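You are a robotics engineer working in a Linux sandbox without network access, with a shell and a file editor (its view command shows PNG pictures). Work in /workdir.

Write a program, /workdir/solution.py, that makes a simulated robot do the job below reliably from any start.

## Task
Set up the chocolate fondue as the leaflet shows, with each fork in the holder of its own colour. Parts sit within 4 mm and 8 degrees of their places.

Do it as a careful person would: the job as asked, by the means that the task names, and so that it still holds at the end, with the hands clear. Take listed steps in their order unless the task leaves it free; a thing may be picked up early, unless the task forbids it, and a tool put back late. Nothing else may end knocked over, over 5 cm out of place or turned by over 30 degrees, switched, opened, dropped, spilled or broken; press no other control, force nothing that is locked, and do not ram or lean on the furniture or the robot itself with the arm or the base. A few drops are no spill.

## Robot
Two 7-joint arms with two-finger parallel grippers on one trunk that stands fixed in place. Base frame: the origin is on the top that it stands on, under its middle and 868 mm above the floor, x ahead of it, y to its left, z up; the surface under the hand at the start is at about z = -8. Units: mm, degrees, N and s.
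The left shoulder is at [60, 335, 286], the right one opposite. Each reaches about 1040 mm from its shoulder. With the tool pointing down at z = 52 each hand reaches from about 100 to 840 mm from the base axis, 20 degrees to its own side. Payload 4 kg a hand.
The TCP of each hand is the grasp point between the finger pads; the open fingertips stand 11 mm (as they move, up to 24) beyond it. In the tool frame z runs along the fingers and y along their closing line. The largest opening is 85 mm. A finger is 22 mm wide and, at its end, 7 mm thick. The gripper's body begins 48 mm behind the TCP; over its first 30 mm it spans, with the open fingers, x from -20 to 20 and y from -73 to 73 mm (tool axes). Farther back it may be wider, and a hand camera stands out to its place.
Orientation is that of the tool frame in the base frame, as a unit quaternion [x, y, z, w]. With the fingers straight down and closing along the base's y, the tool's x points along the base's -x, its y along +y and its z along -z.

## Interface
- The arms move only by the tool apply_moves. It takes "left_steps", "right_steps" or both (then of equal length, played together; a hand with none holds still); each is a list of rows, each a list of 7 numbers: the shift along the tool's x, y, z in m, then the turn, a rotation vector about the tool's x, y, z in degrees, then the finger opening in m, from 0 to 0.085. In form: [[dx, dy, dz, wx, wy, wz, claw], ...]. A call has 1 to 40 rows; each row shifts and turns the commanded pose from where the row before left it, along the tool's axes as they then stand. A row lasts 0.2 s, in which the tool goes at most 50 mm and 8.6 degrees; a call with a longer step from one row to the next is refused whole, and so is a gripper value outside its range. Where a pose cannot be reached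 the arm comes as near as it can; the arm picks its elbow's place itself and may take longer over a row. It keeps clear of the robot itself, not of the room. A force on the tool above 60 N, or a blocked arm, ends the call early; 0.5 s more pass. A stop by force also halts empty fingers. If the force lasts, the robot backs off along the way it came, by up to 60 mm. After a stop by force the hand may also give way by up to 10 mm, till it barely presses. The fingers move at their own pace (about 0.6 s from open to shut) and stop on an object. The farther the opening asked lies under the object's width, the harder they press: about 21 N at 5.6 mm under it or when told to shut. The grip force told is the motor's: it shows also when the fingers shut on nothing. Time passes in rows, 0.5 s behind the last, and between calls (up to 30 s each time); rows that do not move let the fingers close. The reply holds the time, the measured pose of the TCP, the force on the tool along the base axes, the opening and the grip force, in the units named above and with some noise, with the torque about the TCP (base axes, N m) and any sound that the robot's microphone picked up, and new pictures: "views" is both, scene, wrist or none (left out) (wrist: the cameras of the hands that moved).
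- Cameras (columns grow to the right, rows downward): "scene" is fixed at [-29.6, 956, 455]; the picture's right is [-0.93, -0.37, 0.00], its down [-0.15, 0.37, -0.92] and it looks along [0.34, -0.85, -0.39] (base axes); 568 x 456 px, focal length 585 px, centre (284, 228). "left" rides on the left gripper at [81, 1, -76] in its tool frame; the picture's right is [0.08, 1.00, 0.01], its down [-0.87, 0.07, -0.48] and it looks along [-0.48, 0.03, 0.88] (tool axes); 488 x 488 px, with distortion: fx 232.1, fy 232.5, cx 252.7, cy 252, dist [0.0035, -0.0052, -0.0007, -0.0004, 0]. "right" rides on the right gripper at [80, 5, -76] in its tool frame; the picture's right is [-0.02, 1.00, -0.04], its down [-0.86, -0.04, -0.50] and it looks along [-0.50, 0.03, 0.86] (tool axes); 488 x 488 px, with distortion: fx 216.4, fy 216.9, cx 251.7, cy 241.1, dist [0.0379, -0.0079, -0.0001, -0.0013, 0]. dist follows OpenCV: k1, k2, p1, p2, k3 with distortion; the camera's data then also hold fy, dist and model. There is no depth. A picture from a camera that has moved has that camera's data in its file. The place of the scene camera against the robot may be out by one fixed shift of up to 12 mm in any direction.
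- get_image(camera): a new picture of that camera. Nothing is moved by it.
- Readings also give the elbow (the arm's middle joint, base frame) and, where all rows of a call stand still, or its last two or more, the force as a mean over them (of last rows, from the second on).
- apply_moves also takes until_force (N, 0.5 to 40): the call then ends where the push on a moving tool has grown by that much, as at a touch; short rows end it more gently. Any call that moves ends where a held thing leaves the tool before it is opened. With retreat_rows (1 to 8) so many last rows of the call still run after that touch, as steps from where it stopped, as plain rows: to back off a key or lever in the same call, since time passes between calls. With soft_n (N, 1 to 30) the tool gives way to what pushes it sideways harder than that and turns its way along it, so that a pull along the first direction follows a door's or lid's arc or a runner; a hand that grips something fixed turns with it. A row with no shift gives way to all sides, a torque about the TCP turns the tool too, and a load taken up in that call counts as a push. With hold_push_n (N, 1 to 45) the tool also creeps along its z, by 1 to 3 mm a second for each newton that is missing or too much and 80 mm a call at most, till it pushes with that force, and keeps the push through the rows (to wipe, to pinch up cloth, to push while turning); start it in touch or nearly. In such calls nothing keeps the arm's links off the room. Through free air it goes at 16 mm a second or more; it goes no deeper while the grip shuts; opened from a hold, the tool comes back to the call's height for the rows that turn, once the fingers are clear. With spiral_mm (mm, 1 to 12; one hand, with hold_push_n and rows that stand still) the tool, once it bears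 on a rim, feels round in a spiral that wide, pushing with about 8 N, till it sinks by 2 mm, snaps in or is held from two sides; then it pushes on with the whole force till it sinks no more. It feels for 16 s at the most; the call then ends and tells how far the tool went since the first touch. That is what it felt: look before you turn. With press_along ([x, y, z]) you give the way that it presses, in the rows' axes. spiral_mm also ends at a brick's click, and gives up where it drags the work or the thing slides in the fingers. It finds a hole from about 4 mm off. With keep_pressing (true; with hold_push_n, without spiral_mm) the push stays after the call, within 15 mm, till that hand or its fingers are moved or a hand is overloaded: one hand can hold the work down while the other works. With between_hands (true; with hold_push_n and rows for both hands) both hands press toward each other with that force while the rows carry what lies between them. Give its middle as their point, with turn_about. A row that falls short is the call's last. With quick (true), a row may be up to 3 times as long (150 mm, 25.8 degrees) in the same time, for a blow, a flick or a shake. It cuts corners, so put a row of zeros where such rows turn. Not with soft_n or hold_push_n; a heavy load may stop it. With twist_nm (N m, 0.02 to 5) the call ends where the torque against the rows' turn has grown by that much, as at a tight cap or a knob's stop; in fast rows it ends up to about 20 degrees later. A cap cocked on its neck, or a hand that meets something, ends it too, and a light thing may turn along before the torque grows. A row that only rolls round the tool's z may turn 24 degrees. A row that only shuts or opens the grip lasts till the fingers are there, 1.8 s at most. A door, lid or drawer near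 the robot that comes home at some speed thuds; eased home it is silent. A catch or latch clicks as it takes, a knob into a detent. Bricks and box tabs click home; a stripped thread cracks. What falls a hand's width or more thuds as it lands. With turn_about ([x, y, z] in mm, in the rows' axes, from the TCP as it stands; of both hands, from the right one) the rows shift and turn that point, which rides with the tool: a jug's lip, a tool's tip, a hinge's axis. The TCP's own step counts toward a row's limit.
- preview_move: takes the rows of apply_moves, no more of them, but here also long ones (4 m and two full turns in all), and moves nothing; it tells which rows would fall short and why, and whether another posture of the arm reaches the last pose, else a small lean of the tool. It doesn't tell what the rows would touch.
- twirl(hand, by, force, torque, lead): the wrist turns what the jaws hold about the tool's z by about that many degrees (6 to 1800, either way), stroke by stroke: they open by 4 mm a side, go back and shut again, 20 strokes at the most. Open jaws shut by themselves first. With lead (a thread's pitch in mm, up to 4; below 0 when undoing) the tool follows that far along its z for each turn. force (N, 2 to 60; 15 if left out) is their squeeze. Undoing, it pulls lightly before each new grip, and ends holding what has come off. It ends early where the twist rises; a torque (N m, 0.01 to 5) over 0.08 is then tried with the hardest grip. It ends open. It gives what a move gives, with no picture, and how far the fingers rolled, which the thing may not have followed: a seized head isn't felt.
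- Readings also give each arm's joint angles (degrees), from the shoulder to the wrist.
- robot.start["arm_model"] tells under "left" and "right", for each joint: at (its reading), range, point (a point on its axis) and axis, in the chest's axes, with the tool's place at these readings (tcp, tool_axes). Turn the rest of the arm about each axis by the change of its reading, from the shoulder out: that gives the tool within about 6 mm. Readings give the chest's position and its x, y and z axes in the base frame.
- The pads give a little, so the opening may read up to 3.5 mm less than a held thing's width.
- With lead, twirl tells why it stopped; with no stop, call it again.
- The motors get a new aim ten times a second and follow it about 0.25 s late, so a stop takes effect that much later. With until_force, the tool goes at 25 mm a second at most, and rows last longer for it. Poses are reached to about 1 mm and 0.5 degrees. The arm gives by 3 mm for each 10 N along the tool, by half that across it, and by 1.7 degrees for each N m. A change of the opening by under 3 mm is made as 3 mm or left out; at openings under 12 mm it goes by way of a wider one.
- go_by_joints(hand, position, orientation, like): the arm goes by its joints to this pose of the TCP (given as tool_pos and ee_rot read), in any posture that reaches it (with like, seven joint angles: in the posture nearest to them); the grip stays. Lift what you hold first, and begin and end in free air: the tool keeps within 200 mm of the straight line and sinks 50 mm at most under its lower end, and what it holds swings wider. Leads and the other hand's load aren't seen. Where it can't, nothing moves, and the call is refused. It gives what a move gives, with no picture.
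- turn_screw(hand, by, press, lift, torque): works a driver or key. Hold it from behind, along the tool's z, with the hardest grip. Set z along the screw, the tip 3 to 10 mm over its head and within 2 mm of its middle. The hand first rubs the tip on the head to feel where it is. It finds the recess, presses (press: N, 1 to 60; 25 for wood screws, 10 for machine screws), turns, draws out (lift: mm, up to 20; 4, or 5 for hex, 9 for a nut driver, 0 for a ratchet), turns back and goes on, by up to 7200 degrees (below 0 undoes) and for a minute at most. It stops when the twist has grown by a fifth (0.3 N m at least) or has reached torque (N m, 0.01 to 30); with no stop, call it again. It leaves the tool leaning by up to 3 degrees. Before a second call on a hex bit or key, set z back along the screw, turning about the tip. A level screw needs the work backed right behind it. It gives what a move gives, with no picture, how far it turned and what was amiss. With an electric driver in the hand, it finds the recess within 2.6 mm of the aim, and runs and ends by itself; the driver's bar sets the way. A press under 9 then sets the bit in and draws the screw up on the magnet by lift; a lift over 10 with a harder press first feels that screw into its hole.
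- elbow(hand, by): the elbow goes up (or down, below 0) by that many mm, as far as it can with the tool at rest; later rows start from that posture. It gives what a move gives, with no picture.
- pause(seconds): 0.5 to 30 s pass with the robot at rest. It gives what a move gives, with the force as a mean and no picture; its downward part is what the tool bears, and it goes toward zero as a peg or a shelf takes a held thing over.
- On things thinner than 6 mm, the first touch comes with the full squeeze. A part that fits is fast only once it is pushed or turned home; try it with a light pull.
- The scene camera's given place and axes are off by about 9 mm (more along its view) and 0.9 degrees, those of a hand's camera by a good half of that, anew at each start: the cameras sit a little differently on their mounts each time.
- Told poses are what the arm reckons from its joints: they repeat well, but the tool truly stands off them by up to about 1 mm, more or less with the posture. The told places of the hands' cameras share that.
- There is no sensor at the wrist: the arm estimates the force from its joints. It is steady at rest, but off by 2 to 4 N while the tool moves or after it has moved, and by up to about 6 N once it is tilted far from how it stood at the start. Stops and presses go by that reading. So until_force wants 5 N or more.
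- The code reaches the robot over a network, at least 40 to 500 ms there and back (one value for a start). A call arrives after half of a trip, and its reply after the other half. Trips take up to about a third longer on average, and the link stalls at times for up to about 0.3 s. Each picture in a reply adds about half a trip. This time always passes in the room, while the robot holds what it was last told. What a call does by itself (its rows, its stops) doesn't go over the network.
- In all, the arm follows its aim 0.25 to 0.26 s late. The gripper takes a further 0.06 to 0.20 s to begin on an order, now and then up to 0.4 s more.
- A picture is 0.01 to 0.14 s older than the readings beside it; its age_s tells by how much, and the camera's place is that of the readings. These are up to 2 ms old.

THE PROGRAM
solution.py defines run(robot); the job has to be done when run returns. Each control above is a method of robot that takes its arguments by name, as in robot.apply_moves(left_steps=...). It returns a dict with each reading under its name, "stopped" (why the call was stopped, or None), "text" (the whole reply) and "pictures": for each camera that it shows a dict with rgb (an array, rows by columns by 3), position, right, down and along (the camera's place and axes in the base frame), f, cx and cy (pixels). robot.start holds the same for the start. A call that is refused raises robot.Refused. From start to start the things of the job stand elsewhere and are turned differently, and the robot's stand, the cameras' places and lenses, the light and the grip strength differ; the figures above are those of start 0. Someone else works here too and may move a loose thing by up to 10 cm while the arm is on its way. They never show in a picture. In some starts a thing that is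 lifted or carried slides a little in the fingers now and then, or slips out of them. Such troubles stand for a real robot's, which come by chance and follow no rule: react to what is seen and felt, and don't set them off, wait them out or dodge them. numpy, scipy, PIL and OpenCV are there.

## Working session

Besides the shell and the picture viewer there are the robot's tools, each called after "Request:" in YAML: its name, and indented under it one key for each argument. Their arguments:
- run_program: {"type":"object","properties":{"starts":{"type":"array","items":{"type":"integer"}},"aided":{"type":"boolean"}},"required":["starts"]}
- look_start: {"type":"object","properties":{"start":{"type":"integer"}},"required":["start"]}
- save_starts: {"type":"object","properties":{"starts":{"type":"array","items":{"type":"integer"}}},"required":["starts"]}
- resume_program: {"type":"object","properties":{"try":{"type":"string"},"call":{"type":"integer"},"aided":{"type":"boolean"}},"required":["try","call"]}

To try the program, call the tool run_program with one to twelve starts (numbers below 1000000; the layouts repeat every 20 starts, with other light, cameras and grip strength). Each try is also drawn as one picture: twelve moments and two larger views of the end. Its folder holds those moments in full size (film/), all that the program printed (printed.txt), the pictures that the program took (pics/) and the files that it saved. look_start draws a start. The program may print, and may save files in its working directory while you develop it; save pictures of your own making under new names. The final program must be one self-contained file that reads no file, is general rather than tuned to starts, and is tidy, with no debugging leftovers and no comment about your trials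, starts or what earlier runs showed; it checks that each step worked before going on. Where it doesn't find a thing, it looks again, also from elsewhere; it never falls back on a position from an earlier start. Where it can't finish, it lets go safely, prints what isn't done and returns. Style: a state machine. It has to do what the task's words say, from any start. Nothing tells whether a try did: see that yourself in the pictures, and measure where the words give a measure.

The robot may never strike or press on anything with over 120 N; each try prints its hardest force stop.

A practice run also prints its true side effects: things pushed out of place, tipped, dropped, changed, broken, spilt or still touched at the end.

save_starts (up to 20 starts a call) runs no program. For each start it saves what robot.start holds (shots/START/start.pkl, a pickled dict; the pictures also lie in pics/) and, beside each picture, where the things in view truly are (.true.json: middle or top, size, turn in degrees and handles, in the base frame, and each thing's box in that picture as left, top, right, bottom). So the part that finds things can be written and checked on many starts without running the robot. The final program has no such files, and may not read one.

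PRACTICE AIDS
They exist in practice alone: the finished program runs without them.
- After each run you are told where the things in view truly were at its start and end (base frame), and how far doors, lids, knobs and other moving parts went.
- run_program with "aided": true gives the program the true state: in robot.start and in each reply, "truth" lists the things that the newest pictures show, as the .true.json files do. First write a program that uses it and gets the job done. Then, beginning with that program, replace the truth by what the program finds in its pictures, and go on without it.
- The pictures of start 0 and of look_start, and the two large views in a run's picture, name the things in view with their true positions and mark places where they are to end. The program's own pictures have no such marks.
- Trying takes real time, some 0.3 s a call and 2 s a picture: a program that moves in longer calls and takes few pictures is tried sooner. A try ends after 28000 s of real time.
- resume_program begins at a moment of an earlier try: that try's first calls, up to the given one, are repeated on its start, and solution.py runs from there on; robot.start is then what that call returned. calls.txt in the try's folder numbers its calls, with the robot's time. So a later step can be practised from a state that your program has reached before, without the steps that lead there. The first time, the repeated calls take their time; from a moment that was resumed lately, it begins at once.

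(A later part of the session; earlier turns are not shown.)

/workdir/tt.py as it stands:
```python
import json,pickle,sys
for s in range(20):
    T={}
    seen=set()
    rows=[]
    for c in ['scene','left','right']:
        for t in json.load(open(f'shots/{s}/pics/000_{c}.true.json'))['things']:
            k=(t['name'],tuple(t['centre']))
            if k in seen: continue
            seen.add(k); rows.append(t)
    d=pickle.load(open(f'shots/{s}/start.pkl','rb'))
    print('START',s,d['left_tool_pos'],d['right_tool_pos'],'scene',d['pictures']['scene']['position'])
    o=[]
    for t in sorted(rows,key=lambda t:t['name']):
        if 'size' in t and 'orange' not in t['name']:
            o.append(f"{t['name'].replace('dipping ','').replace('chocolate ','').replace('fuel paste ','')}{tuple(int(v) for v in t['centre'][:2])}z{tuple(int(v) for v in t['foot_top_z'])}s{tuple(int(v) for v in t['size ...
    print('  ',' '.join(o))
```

View /workdir/v/a.png

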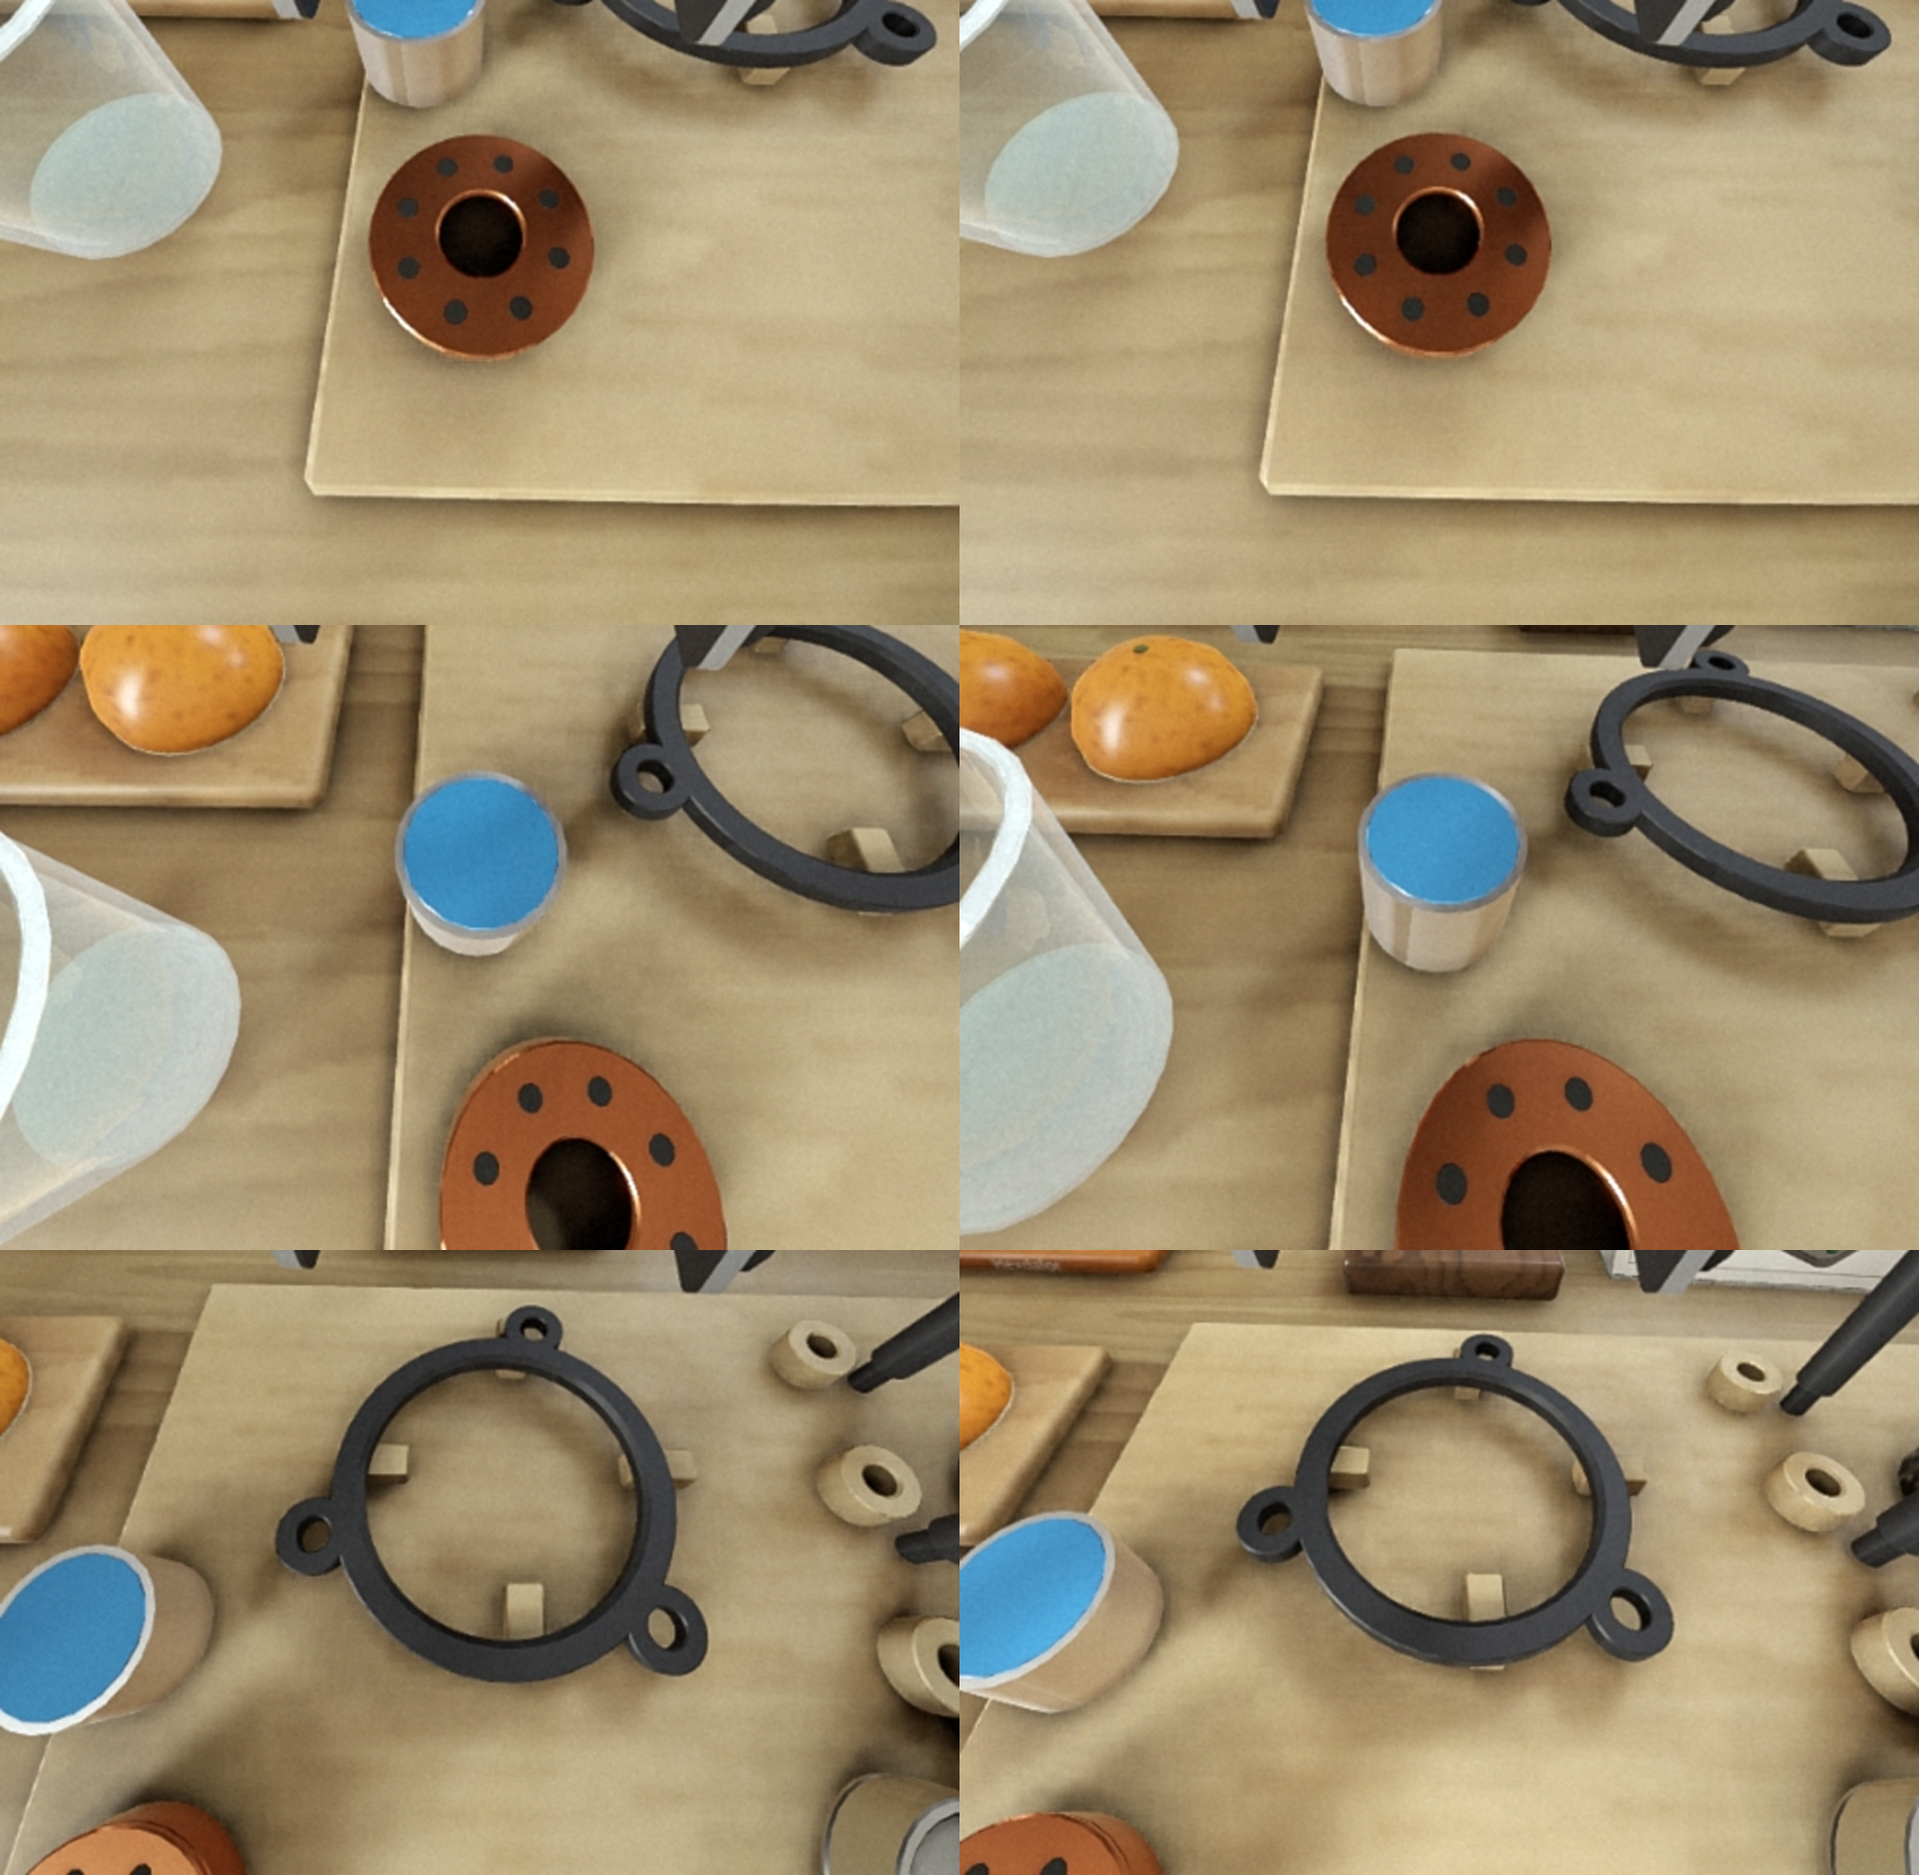

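View /workdir/v/b.png

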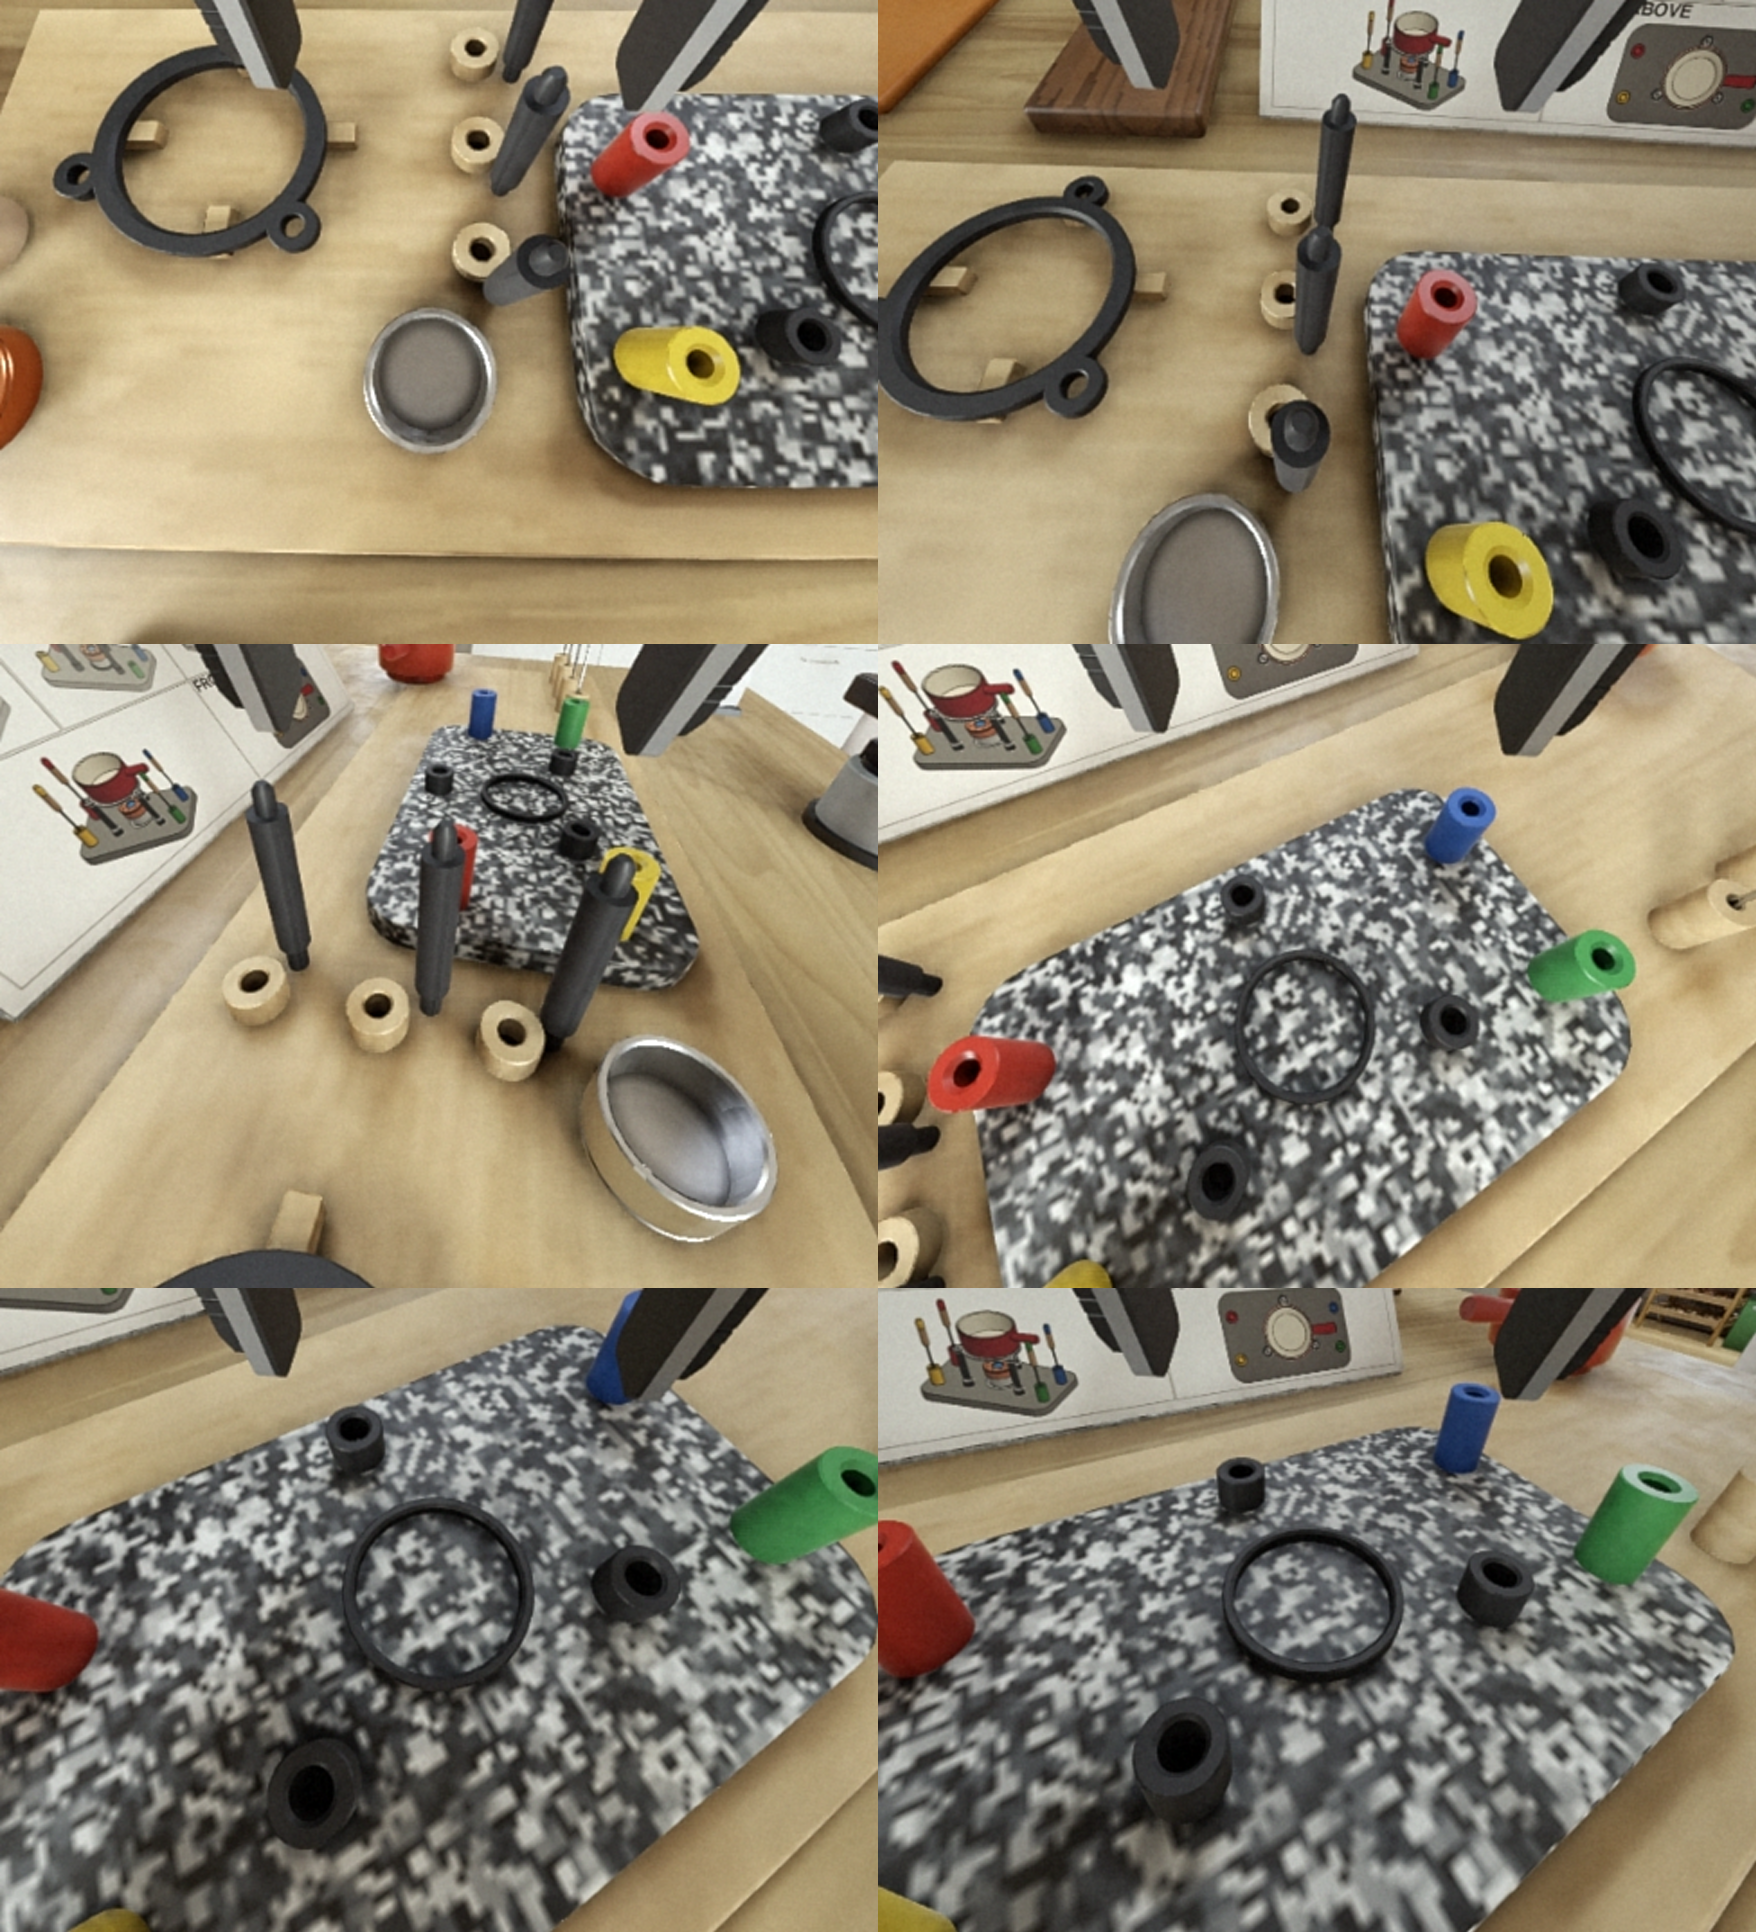

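View /workdir/v/c.png

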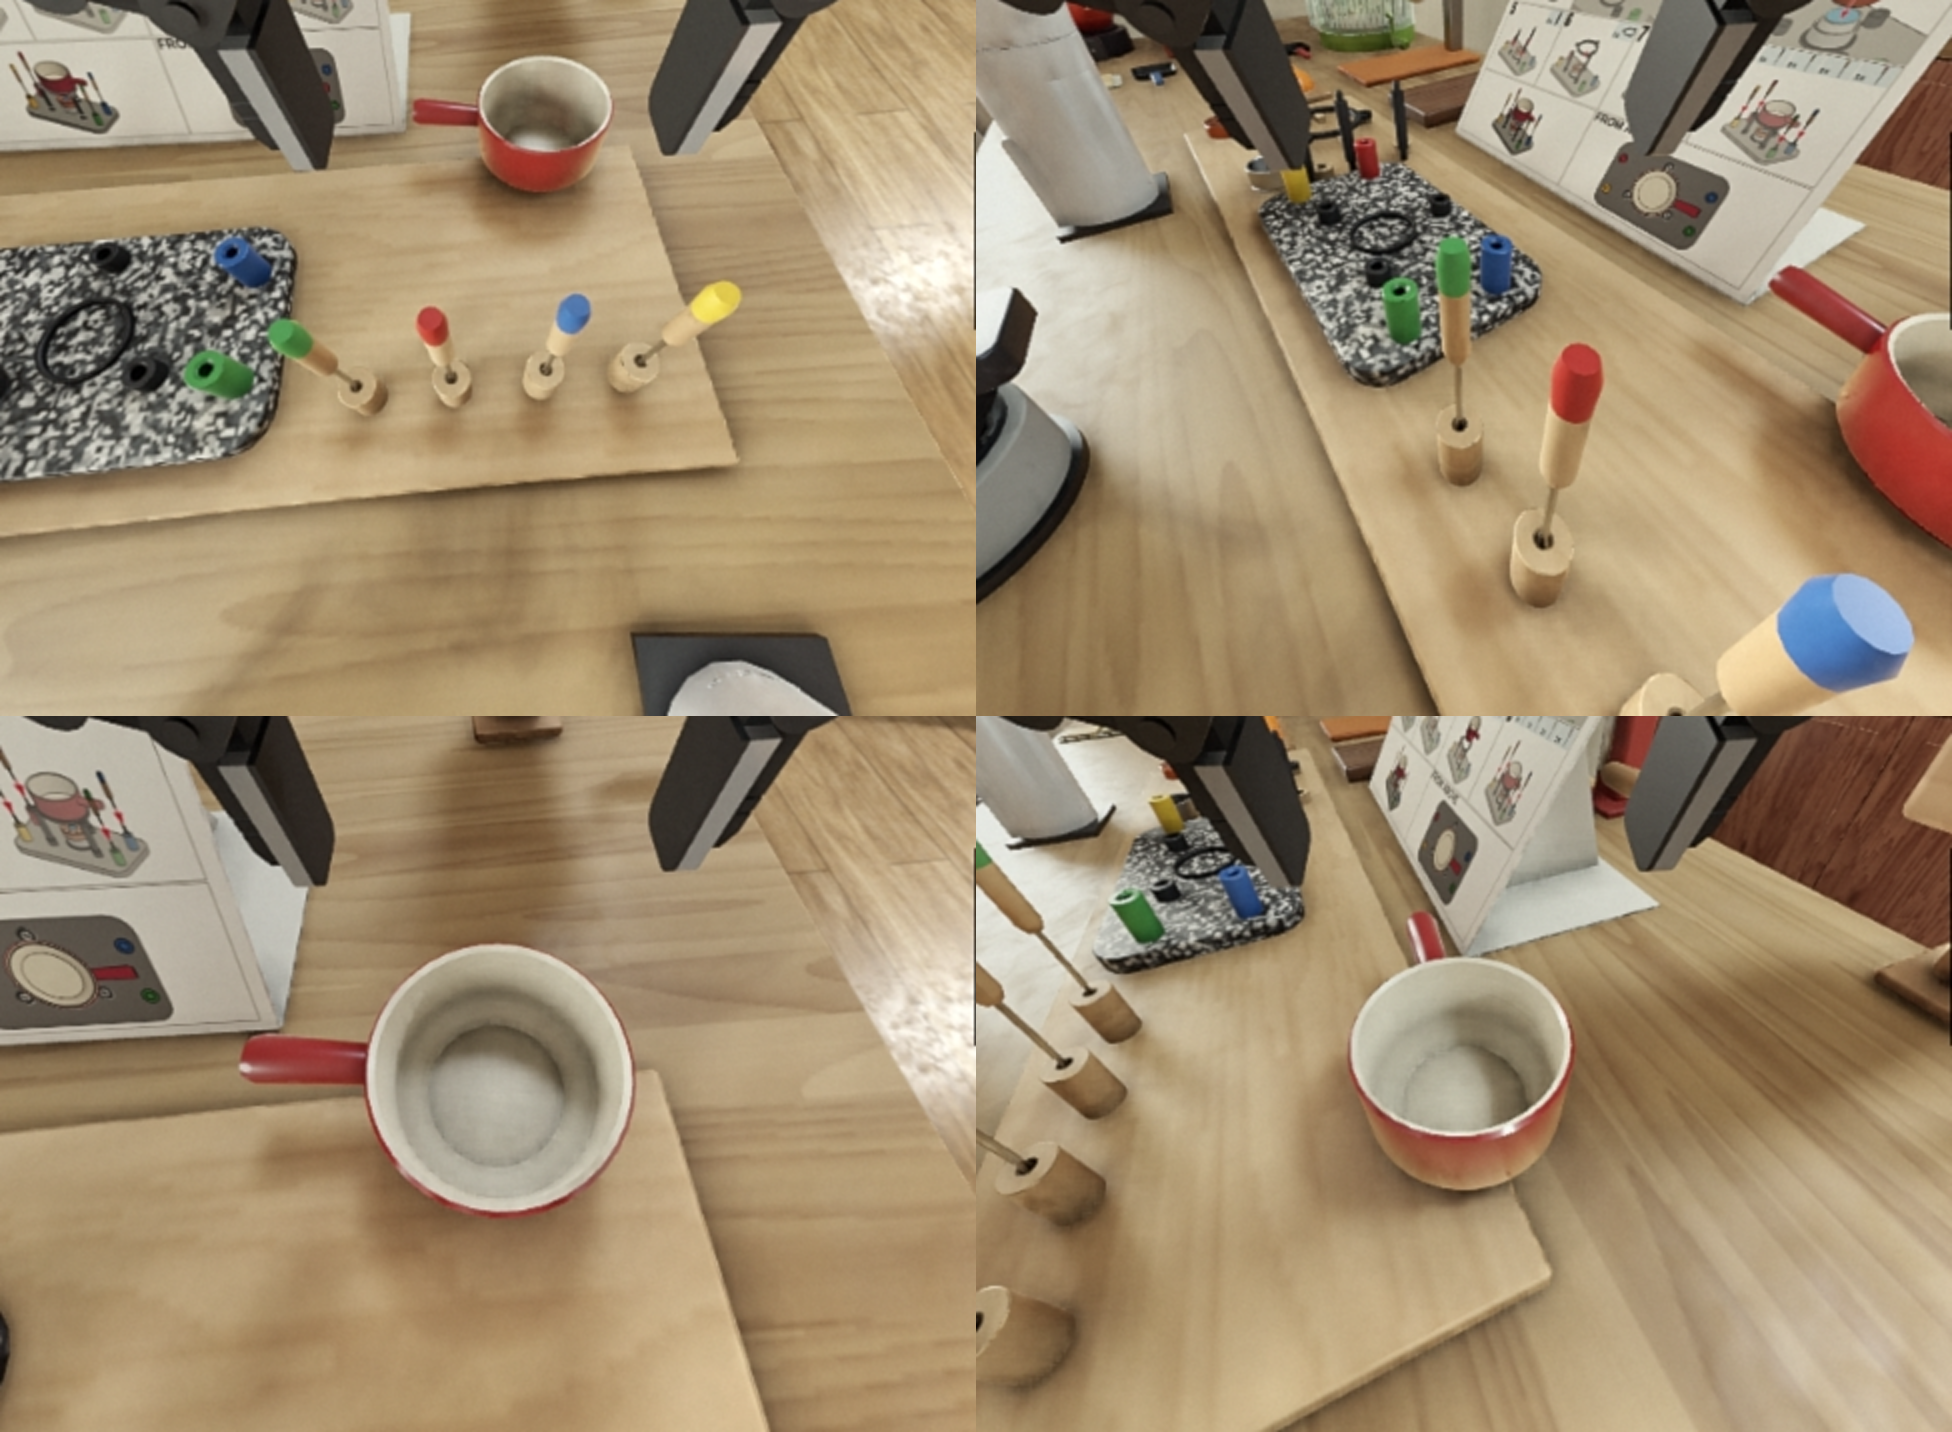

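```bash
cd /workdir
cat > lib0.py <<'E'
import numpy as np, cv2, pickle
from scipy.spatial.transform import Rotation as Rot
DOWN=np.diag([-1.,1,-1])
def frame(yaw,tilt=0,roll=0):
    return Rot.from_euler('ZYX',[yaw,-tilt,roll],degrees=True).as_matrix()@DOWN
def angles(R):
    a=Rot.from_matrix(R@DOWN).as_euler('ZYX',degrees=True); return np.array([a[0],-a[1],a[2]])
CAMOFF=np.array([80.,0,-76])
class Bot:
    def __init__(s,robot):
        s.robot=robot; s.r=robot.start; s.log=[]; s.yaw={}; s.gap={'left':85,'right':85}
        for h,sg in (('left',-1),('right',1)):
            p,R=s.pose(h); az=s.az(h,p,R)
            est=sg*s.r[h+'_joint angles'][6]-180+az
            y=angles(R)[0]; s.yaw[h]=y+360*round((est-y)/360)
    def pose(s,h):
        return np.array(s.r[h+'_tool_pos'],float), Rot.from_quat(s.r[h+'_ee_rot']).as_matrix()
    def az(s,h,p,R):
        w=p-310*R[:,2]-np.array([60,335 if h=='left' else -335,286]); return np.degrees(np.arctan2(w[1],w[0]))
    def rows(s,h,p1,a1,gap,step=40,turn=8,still=1):
        p0,R0=s.pose(h); a0=angles(R0); a0[0]+=360*round((s.yaw[h]-a0[0])/360)
        a1=np.array(list(a1)+[0,0],float)[:3]; p1=np.array(p1,float)
        n=int(max(1,np.ceil(np.linalg.norm(p1-p0)/step),np.ceil(np.linalg.norm(a1-a0)/turn)))
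        rows=[];R=R0
        for i in range(1,n+1):
            Q=frame(*(a0+(a1-a0)*i/n))
            rows.append(list(R.T@(p1-p0)/n/1000)+list(Rot.from_matrix(R.T@Q).as_rotvec(degrees=True))+[gap/1000]); R=Q
        return rows+[[0]*6+[gap/1000]]*still
    def go(s,h,p,a,gap=None,views='none',tag='',step=40,still=1,quiet=False,**k):
        if gap is not None: s.gap[h]=gap
        rows=s.rows(h,p,a,s.gap[h],step=step,still=still)
        while rows:
            s.r=s.robot.apply_moves(**{h+'_steps':rows[:40]},views=views if len(rows)<=40 else 'none',**k); rows=rows[40:]
        s.yaw[h]=a[0]
        q,Q=s.pose(h)
        if not quiet: print(h[0],tag,np.round(p),np.round(a),'err',(q-p).round(1),np.degrees(np.linalg.norm(Rot.from_matrix(Q.T@frame(*a)).as_rotvec())).round(1),s.r['stopped'],np.round(s.r[h+'_joint angles']).astype(int))
        if views!='none': s.log.append((tag,h,s.r))
    def look(s,h,target,dist,yaw,tilt,off=15,tag=''):
        R=frame(yaw,tilt); a=np.radians(30-off)
        p=np.array(target,float)-dist*(R@np.array([-np.sin(a),0,np.cos(a)]))-R@CAMOFF
        s.go(h,p,(yaw,tilt),views='wrist',tag=tag,still=2)
    def save(s):
        pickle.dump(s.log,open('log.pkl','wb'))
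E
cat > body.py <<'E'
def run(robot):
    b=Bot(robot)
    T={t['name']:t for t in robot.start['truth']}
    c=np.array(T['granite base']['centre']); c[2]=25
    print(b.yaw)
    b.go('right',[400,-300,300],(-30,0))
    b.go('left',[350,250,260],(-80,0))
    for d,yaw,tilt in [(260,-90,0),(200,-90,20),(200,-135,-15),(200,-180,10),(260,-225,-10),(200,-270,15),(200,-315,0),(230,-360,10)]:
        b.look('left',c,d,yaw,tilt,tag='calL')
    b.go('left',[300,100,200],(-270,0))
    b.go('left',[300,100,200],(-100,0))
    print('fine')
    tgt=np.array([300,100,150.])
    for i in range(3): b.go('left',tgt,(-100,0),still=0)
    r=robot.pause(seconds=1); print(r['left_tool_pos']); b.r=r
    for d in [(0.5,0,0),(1,0,0),(1,0.5,0),(1,1,0),(0,0,0),(0,0,-1),(0,0,-20),(0,0,-20)]: b.go('left',tgt+d,(-100,0))
    b.go('left',[330,330,220],(-60,0))
    for p,a in [((167,341,20),(-30,-32)),((167,341,20),(-45,-35)),((167,341,20),(-60,-40)),((167,341,20),(-180,28)),((174,390,20),(-15,-28)),((191,373,20),(-25,-26)),((210,260,20),(-60,-18))]:
        rows=b.rows('left',np.array(p)+(0,0,180),a,85,still=0)
        R=frame(*a); rows+=[list(R.T@np.array([0,0,-.03]))+[0,0,0,.085]]*6
        r=robot.preview_move(left_steps=rows)
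        print(p,a,len(rows),{k:v for k,v in r.items() if k not in('truth',)})
    b.go('left',[380,450,300],(-60,0))
    b.go('right',[350,-50,260],(0,0))
    for d,yaw,tilt in [(260,10,0),(200,10,20),(200,-45,-15),(200,-90,10),(260,-135,-10),(200,-180,15),(200,-225,0),(230,-270,10)]:
        b.look('right',c,d,yaw,tilt,tag='calR')
    b.save()
E
cat lib0.py body.py > solution.py
```

```text
(no output)
```

Request:
run_program:
  starts: [0]
  aided: true

```text
start 0: the program ran to its end; ended at 75 s after 42 calls; force stops 0; side effects: none; picture: runs/004_start0/film.png
truly, at the start (base frame, mm): burner cup middle [225.0, 268.0, 16.0], turned 160.0 degrees; fuel paste tub middle [269.0, 489.0, 20.0], turned 49.0 degrees; flame ring middle [203.0, 465.0, 13.0], turned -59.0 degrees; iron leg middle [261.0, 240.0, 53.0], turned -100.0 degrees; iron leg middle [313.0, 238.0, 53.0], turned -110.0 degrees; iron leg middle [378.0, 233.0, 53.0], turned -121.0 degrees; pot ring middle [318.0, 389.0, 19.0], turned 20.0 degrees; chocolate pot middle [452.0, -234.0, 37.0], turned 86.0 degrees; green dipping fork middle [241.0, -126.0, 80.0], turned 170.0 degrees; red dipping fork middle [244.0, -185.0, 80.0], turned -87.0 degrees; nutcracker lever middle [639.0, 396.0, 211.0], turned to -0.0 degrees (shut 0.0, open 62.0); citrus press lever middle [630.0, 646.0, 332.0], turned to -0.0 degrees (shut 0.0, open 65.0); granite base middle [283.0, 75.0, 32.0], turned -87.0 degrees; leaflet middle [586.0, 79.0, 124.0], turned -89.0 degrees; fondue board middle [303.0, 76.0, 17.0], turned -87.0 degrees; orange half middle [338.0, 599.0, 22.0], turned 93.0 degrees
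truly, at the end (base frame, mm): burner cup middle [225.0, 268.0, 16.0], turned 160.0 degrees; fuel paste tub middle [269.0, 489.0, 20.0], turned 49.0 degrees; flame ring middle [203.0, 465.0, 13.0], turned -59.0 degrees; iron leg middle [261.0, 240.0, 53.0], turned -100.0 degrees; iron leg middle [313.0, 238.0, 53.0], turned -110.0 degrees; iron leg middle [378.0, 233.0, 53.0], turned -121.0 degrees; pot ring middle [318.0, 389.0, 19.0], turned 20.0 degrees; chocolate pot middle [452.0, -234.0, 37.0], turned 86.0 degrees; green dipping fork middle [241.0, -126.0, 80.0], turned 170.0 degrees; red dipping fork middle [244.0, -185.0, 80.0], turned -87.0 degrees; blue dipping fork middle [248.0, -244.0, 80.0], turned -87.0 degrees; yellow dipping fork middle [251.0, -303.0, 80.0], turned -87.0 degrees; granite base middle [283.0, 75.0, 32.0], turned -87.0 degrees; fondue board middle [303.0, 76.0, 17.0], turned -87.0 degrees; nutcracker lever middle [639.0, 396.0, 211.0], turned to -0.0 degrees (shut 0.0, open 62.0); leaflet middle [586.0, 79.0, 124.0], turned -89.0 degrees
truly, parts that move: nutcracker lever turns from 0 (shut) to 62 (open) degrees: -0 at the start, -0 to -0 on the way, -0 at the end; citrus press lever turns from 0 (shut) to 65 (open) degrees: -0 at the start, -0 to -0 on the way, -0 at the end; oat flaker crank turns from 0 (shut) to 360 (open) degrees: 0 at the start, 0 to 0 on the way, 0 at the end
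 44 -136]
l  [301. 100. 150.] [-100    0] err [ 0.2 -0.8 -0.1] 0.2 None [  22   19  -27  120   12   44 -136]
l  [301. 101. 150.] [-100    0] err [-0.6  0.4 -0.3] 0.5 None [  22   19  -27  120   12   44 -136]
l  [300. 100. 150.] [-100    0] err [ 0.3 -0.4  0.3] 0.2 None [  22   19  -27  120   12   44 -137]
l  [300. 100. 149.] [-100    0] err [ 0.3 -0.6  0.1] 0.5 None [  22   19  -27  120   12   43 -136]
l  [300. 100. 130.] [-100    0] err [-0.6  0.9  0.3] 0.3 None [  23   21  -26  122   14   40 -139]
l  [300. 100. 130.] [-100    0] err [ 0.  -0.1  0.2] 0.2 None [  24   21  -26  122   14   40 -139]
l  [330 330 220] [-60   0] err [ 0.4  0.6 -0.2] 0.5 None [  -8    1   -8  123    0   55 -120]
(167, 341, 20) (-30, -32) 12 {'stopped': None, 'text': 'every row is in reach', 'every row is in reach': '', 'pictures': {}}
(167, 341, 20) (-45, -35) 11 {'stopped': None, 'text': 'every row is in reach', 'every row is in reach': '', 'pictures': {}}
(167, 341, 20) (-60, -40) 12 {'stopped': None, 'text': 'every row is in reach', 'every row is in reach': '', 'pictures': {}}
(167, 341, 20) (-180, 28) 22 {'stopped': None, 'text': 'every row is in reach', 'every row is in reach': '', 'pictures': {}}
(174, 390, 20) (-15, -28) 13 {'stopped': None, 'text': 'every row is in reach', 'every row is in reach': '', 'pictures': {}}
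(191, 373, 20) (-25, -26) 12 {'stopped': None, 'text': 'every row is in reach', 'every row is in reach': '', 'pictures': {}}
(210, 260, 20) (-60, -18) 10 {'stopped': None, 'text': 'every row is in reach', 'every row is in reach': '', 'pictures': {}}
l  [380 450 300] [-60   0] err [ 0.1 -0.8 -0.9] 0.3 None [-18   6   2 102   0  72 -99]
r  [350 -50 260] [0 0] err [0.3 0.4 0.5] 0.3 None [ 45  16   1  97   0  67 136]
r calR [296.  77. 200.] [10  0] err [-0.   0.1  0.3] 0.3 None [ 58  28  -3  91   1  62 129]
r calR [270.  73. 145.] [10 20] err [ 0.1 -0.2  0. ] 0.3 None [ 84  26  13 112  21  35 101]
r calR [324.  34. 131.] [-45 -15] err [ 0.6  0.3 -0.1] 0.1 None [ 47  31   5 103 -23  50 108]
r calR [283.  68. 145.] [-90  10] err [-0.9 -0.1 -0.1] 0.2 None [ 81  37  28  90 -12  65  39]
r calR [253.  45. 195.] [-135  -10] err [ 0.8 -0.3  0.5] 0.3 None [ 98  19  43 112 -16  45  -3]
r calR [286.  75. 146.] [-180   15] err [-0.5  0.2  0.2] 0.2 None [ 78  41  42  90 -38  74 -25]
r calR [263.  95. 142.] [-225    0] err [0.5 0.  0.2] 0.3 None [100  43  60  97 -41  64 -73]
r calR [283.  70. 172.] [-270   10] err [ 0.3  0.1 -0.7] 0.6 None [ 102   39   72  106  -51   64 -101]
```

```bash
cd /workdir; cat runs/004_start0/printed.txt | cut -c1-600
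```

```text
{'left': np.float64(0.11459163542044565), 'right': np.float64(0.0)}
r  [ 400 -300  300] [-30   0] err [-1.1 -0.5 -0.3] 0.2 None [ 20   5  16 102  -2  72 147]
l  [350 250 260] [-80   0] err [-0.6  0.6 -0.2] 0.4 None [  25    2   10  114    0   64 -115]
l calL [283.  62. 200.] [-90   0] err [ 1.1 -1.   0.9] 0.2 None [  46   13   -5  113    2   54 -142]
l calL [283.  89. 145.] [-90  20] err [-0.5 -0.7 -0.1] 0.2 None [ 14  13 -20 134 -30  25 -97]
l calL [242.  34. 131.] [-135  -15] err [0.8 0.  0.1] 0.4 None [  63   25  -10  115   23   50 -133]
l calL [276.  75. 145.] [-180   10] err [0.2 0.5 0.4] 0.2 None [ 13  28 -42 114  13  52 -60]
l calL [253. 105. 195.] [-225  -10] err [-0.4 -0.9 -0.3] 0.3 None [-13   6 -66 129  11  40 -16]
l calL [283.  72. 146.] [-270   15] err [ 0.  -0.  -0.4] 0.2 None [ 20  38 -56 108  38  70  -3]
l calL [303.  95. 142.] [-315    0] err [ 0.7 -0.2  0.8] 0.3 None [ -6  41 -76 119  48  60  41]
l calL [278.  75. 172.] [-360   10] err [-0.7 -0.2 -0.1] 0.5 None [  1  40 -86 122  56  68  66]
l  [300 100 200] [-270    0] err [ 0.2  0.6 -0.2] 0.2 None [ -9  27 -71 114  29  60  14]
l  [300 100 200] [-100    0] err [ 0.   0.  -0.2] 0.1 None [  21   13  -27  115    7   53 -132]
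fine
l  [300. 100. 150.] [-100    0] err [-0.3  0.3 -0.7] 0.1 None [  22   19  -27  120   12   44 -137]
l  [300. 100. 150.] [-100    0] err [ 0.3 -0.1  0.3] 0.2 None [  22   19  -27  120   12   44 -137]
l  [300. 100. 150.] [-100    0] err [-0.1 -0.8  0.1] 0.5 None [  22   19  -27  120   13   44 -138]
[300.1, 99.5, 150.0]
l  [300. 100. 150.] [-100    0] err [0.4 0.7 0. ] 0.2 None [  21   19  -27  120   12   44 -136]
l  [301. 100. 150.] [-100    0] err [-0.2  0.6 -0.1] 0.2 None [  22   19  -27  120   12   44 -136]
l  [301. 100. 150.] [-100    0] err [ 0.2 -0.8 -0.1] 0.2 None [  22   19  -27  120   12   44 -136]
l  [301. 101. 150.] [-100    0] err [-0.6  0.4 -0.3] 0.5 None [  22   19  -27  120   12   44 -136]
l  [300. 100. 150.] [-100    0] err [ 0.3 -0.4  0.3] 0.2 None [  22   19  -27  120   12   44 -137]
l  [300. 100. 149.] [-100    0] err [ 0.3 -0.6  0.1] 0.5 None [  22   19  -27  120   12   43 -136]
l  [300. 100. 130.] [-100    0] err [-0.6  0.9  0.3] 0.3 None [  23   21  -26  122   14   40 -139]
l  [300. 100. 130.] [-100    0] err [ 0.  -0.1  0.2] 0.2 None [  24   21  -26  122   14   40 -139]
l  [330 330 220] [-60   0] err [ 0.4  0.6 -0.2] 0.5 None [  -8    1   -8  123    0   55 -120]
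(167, 341, 20) (-30, -32) 12 {'stopped': None, 'text': 'every row is in reach', 'every row is in reach': '', 'pictures': {}}
(167, 341, 20) (-45, -35) 11 {'stopped': None, 'text': 'every row is in reach', 'every row is in reach': '', 'pictures': {}}
(167, 341, 20) (-60, -40) 12 {'stopped': None, 'text': 'every row is in reach', 'every row is in reach': '', 'pictures': {}}
(167, 341, 20) (-180, 28) 22 {'stopped': None, 'text': 'every row is in reach', 'every row is in reach': '', 'pictures': {}}
(174, 390, 20) (-15, -28) 13 {'stopped': None, 'text': 'every row is in reach', 'every row is in reach': '', 'pictures': {}}
(191, 373, 20) (-25, -26) 12 {'stopped': None, 'text': 'every row is in reach', 'every row is in reach': '', 'pictures': {}}
(210, 260, 20) (-60, -18) 10 {'stopped': None, 'text': 'every row is in reach', 'every row is in reach': '', 'pictures': {}}
l  [380 450 300] [-60   0] err [ 0.1 -0.8 -0.9] 0.3 None [-18   6   2 102   0  72 -99]
r  [350 -50 260] [0 0] err [0.3 0.4 0.5] 0.3 None [ 45  16   1  97   0  67 136]
r calR [296.  77. 200.] [10  0] err [-0.   0.1  0.3] 0.3 None [ 58  28  -3  91   1  62 129]
r calR [270.  73. 145.] [10 20] err [ 0.1 -0.2  0. ] 0.3 None [ 84  26  13 112  21  35 101]
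r calR [324.  34. 131.] [-45 -15] err [ 0.6  0.3 -0.1] 0.1 None [ 47  31   5 103 -23  50 108]
r calR [283.  68. 145.] [-90  10] err [-0.9 -0.1 -0.1] 0.2 None [ 81  37  28  90 -12  65  39]
r calR [253.  45. 195.] [-135  -10] err [ 0.8 -0.3  0.5] 0.3 None [ 98  19  43 112 -16  45  -3]
r calR [286.  75. 146.] [-180   15] err [-0.5  0.2  0.2] 0.2 None [ 78  41  42  90 -38  74 -25]
r calR [263.  95. 142.] [-225    0] err [0.5 0.  0.2] 0.3 None [100  43  60  97 -41  64 -73]
r calR [283.  70. 172.] [-270   10] err [ 0.3  0.1 -0.7] 0.6 None [ 102   39   72  106  -51   64 -101]
```

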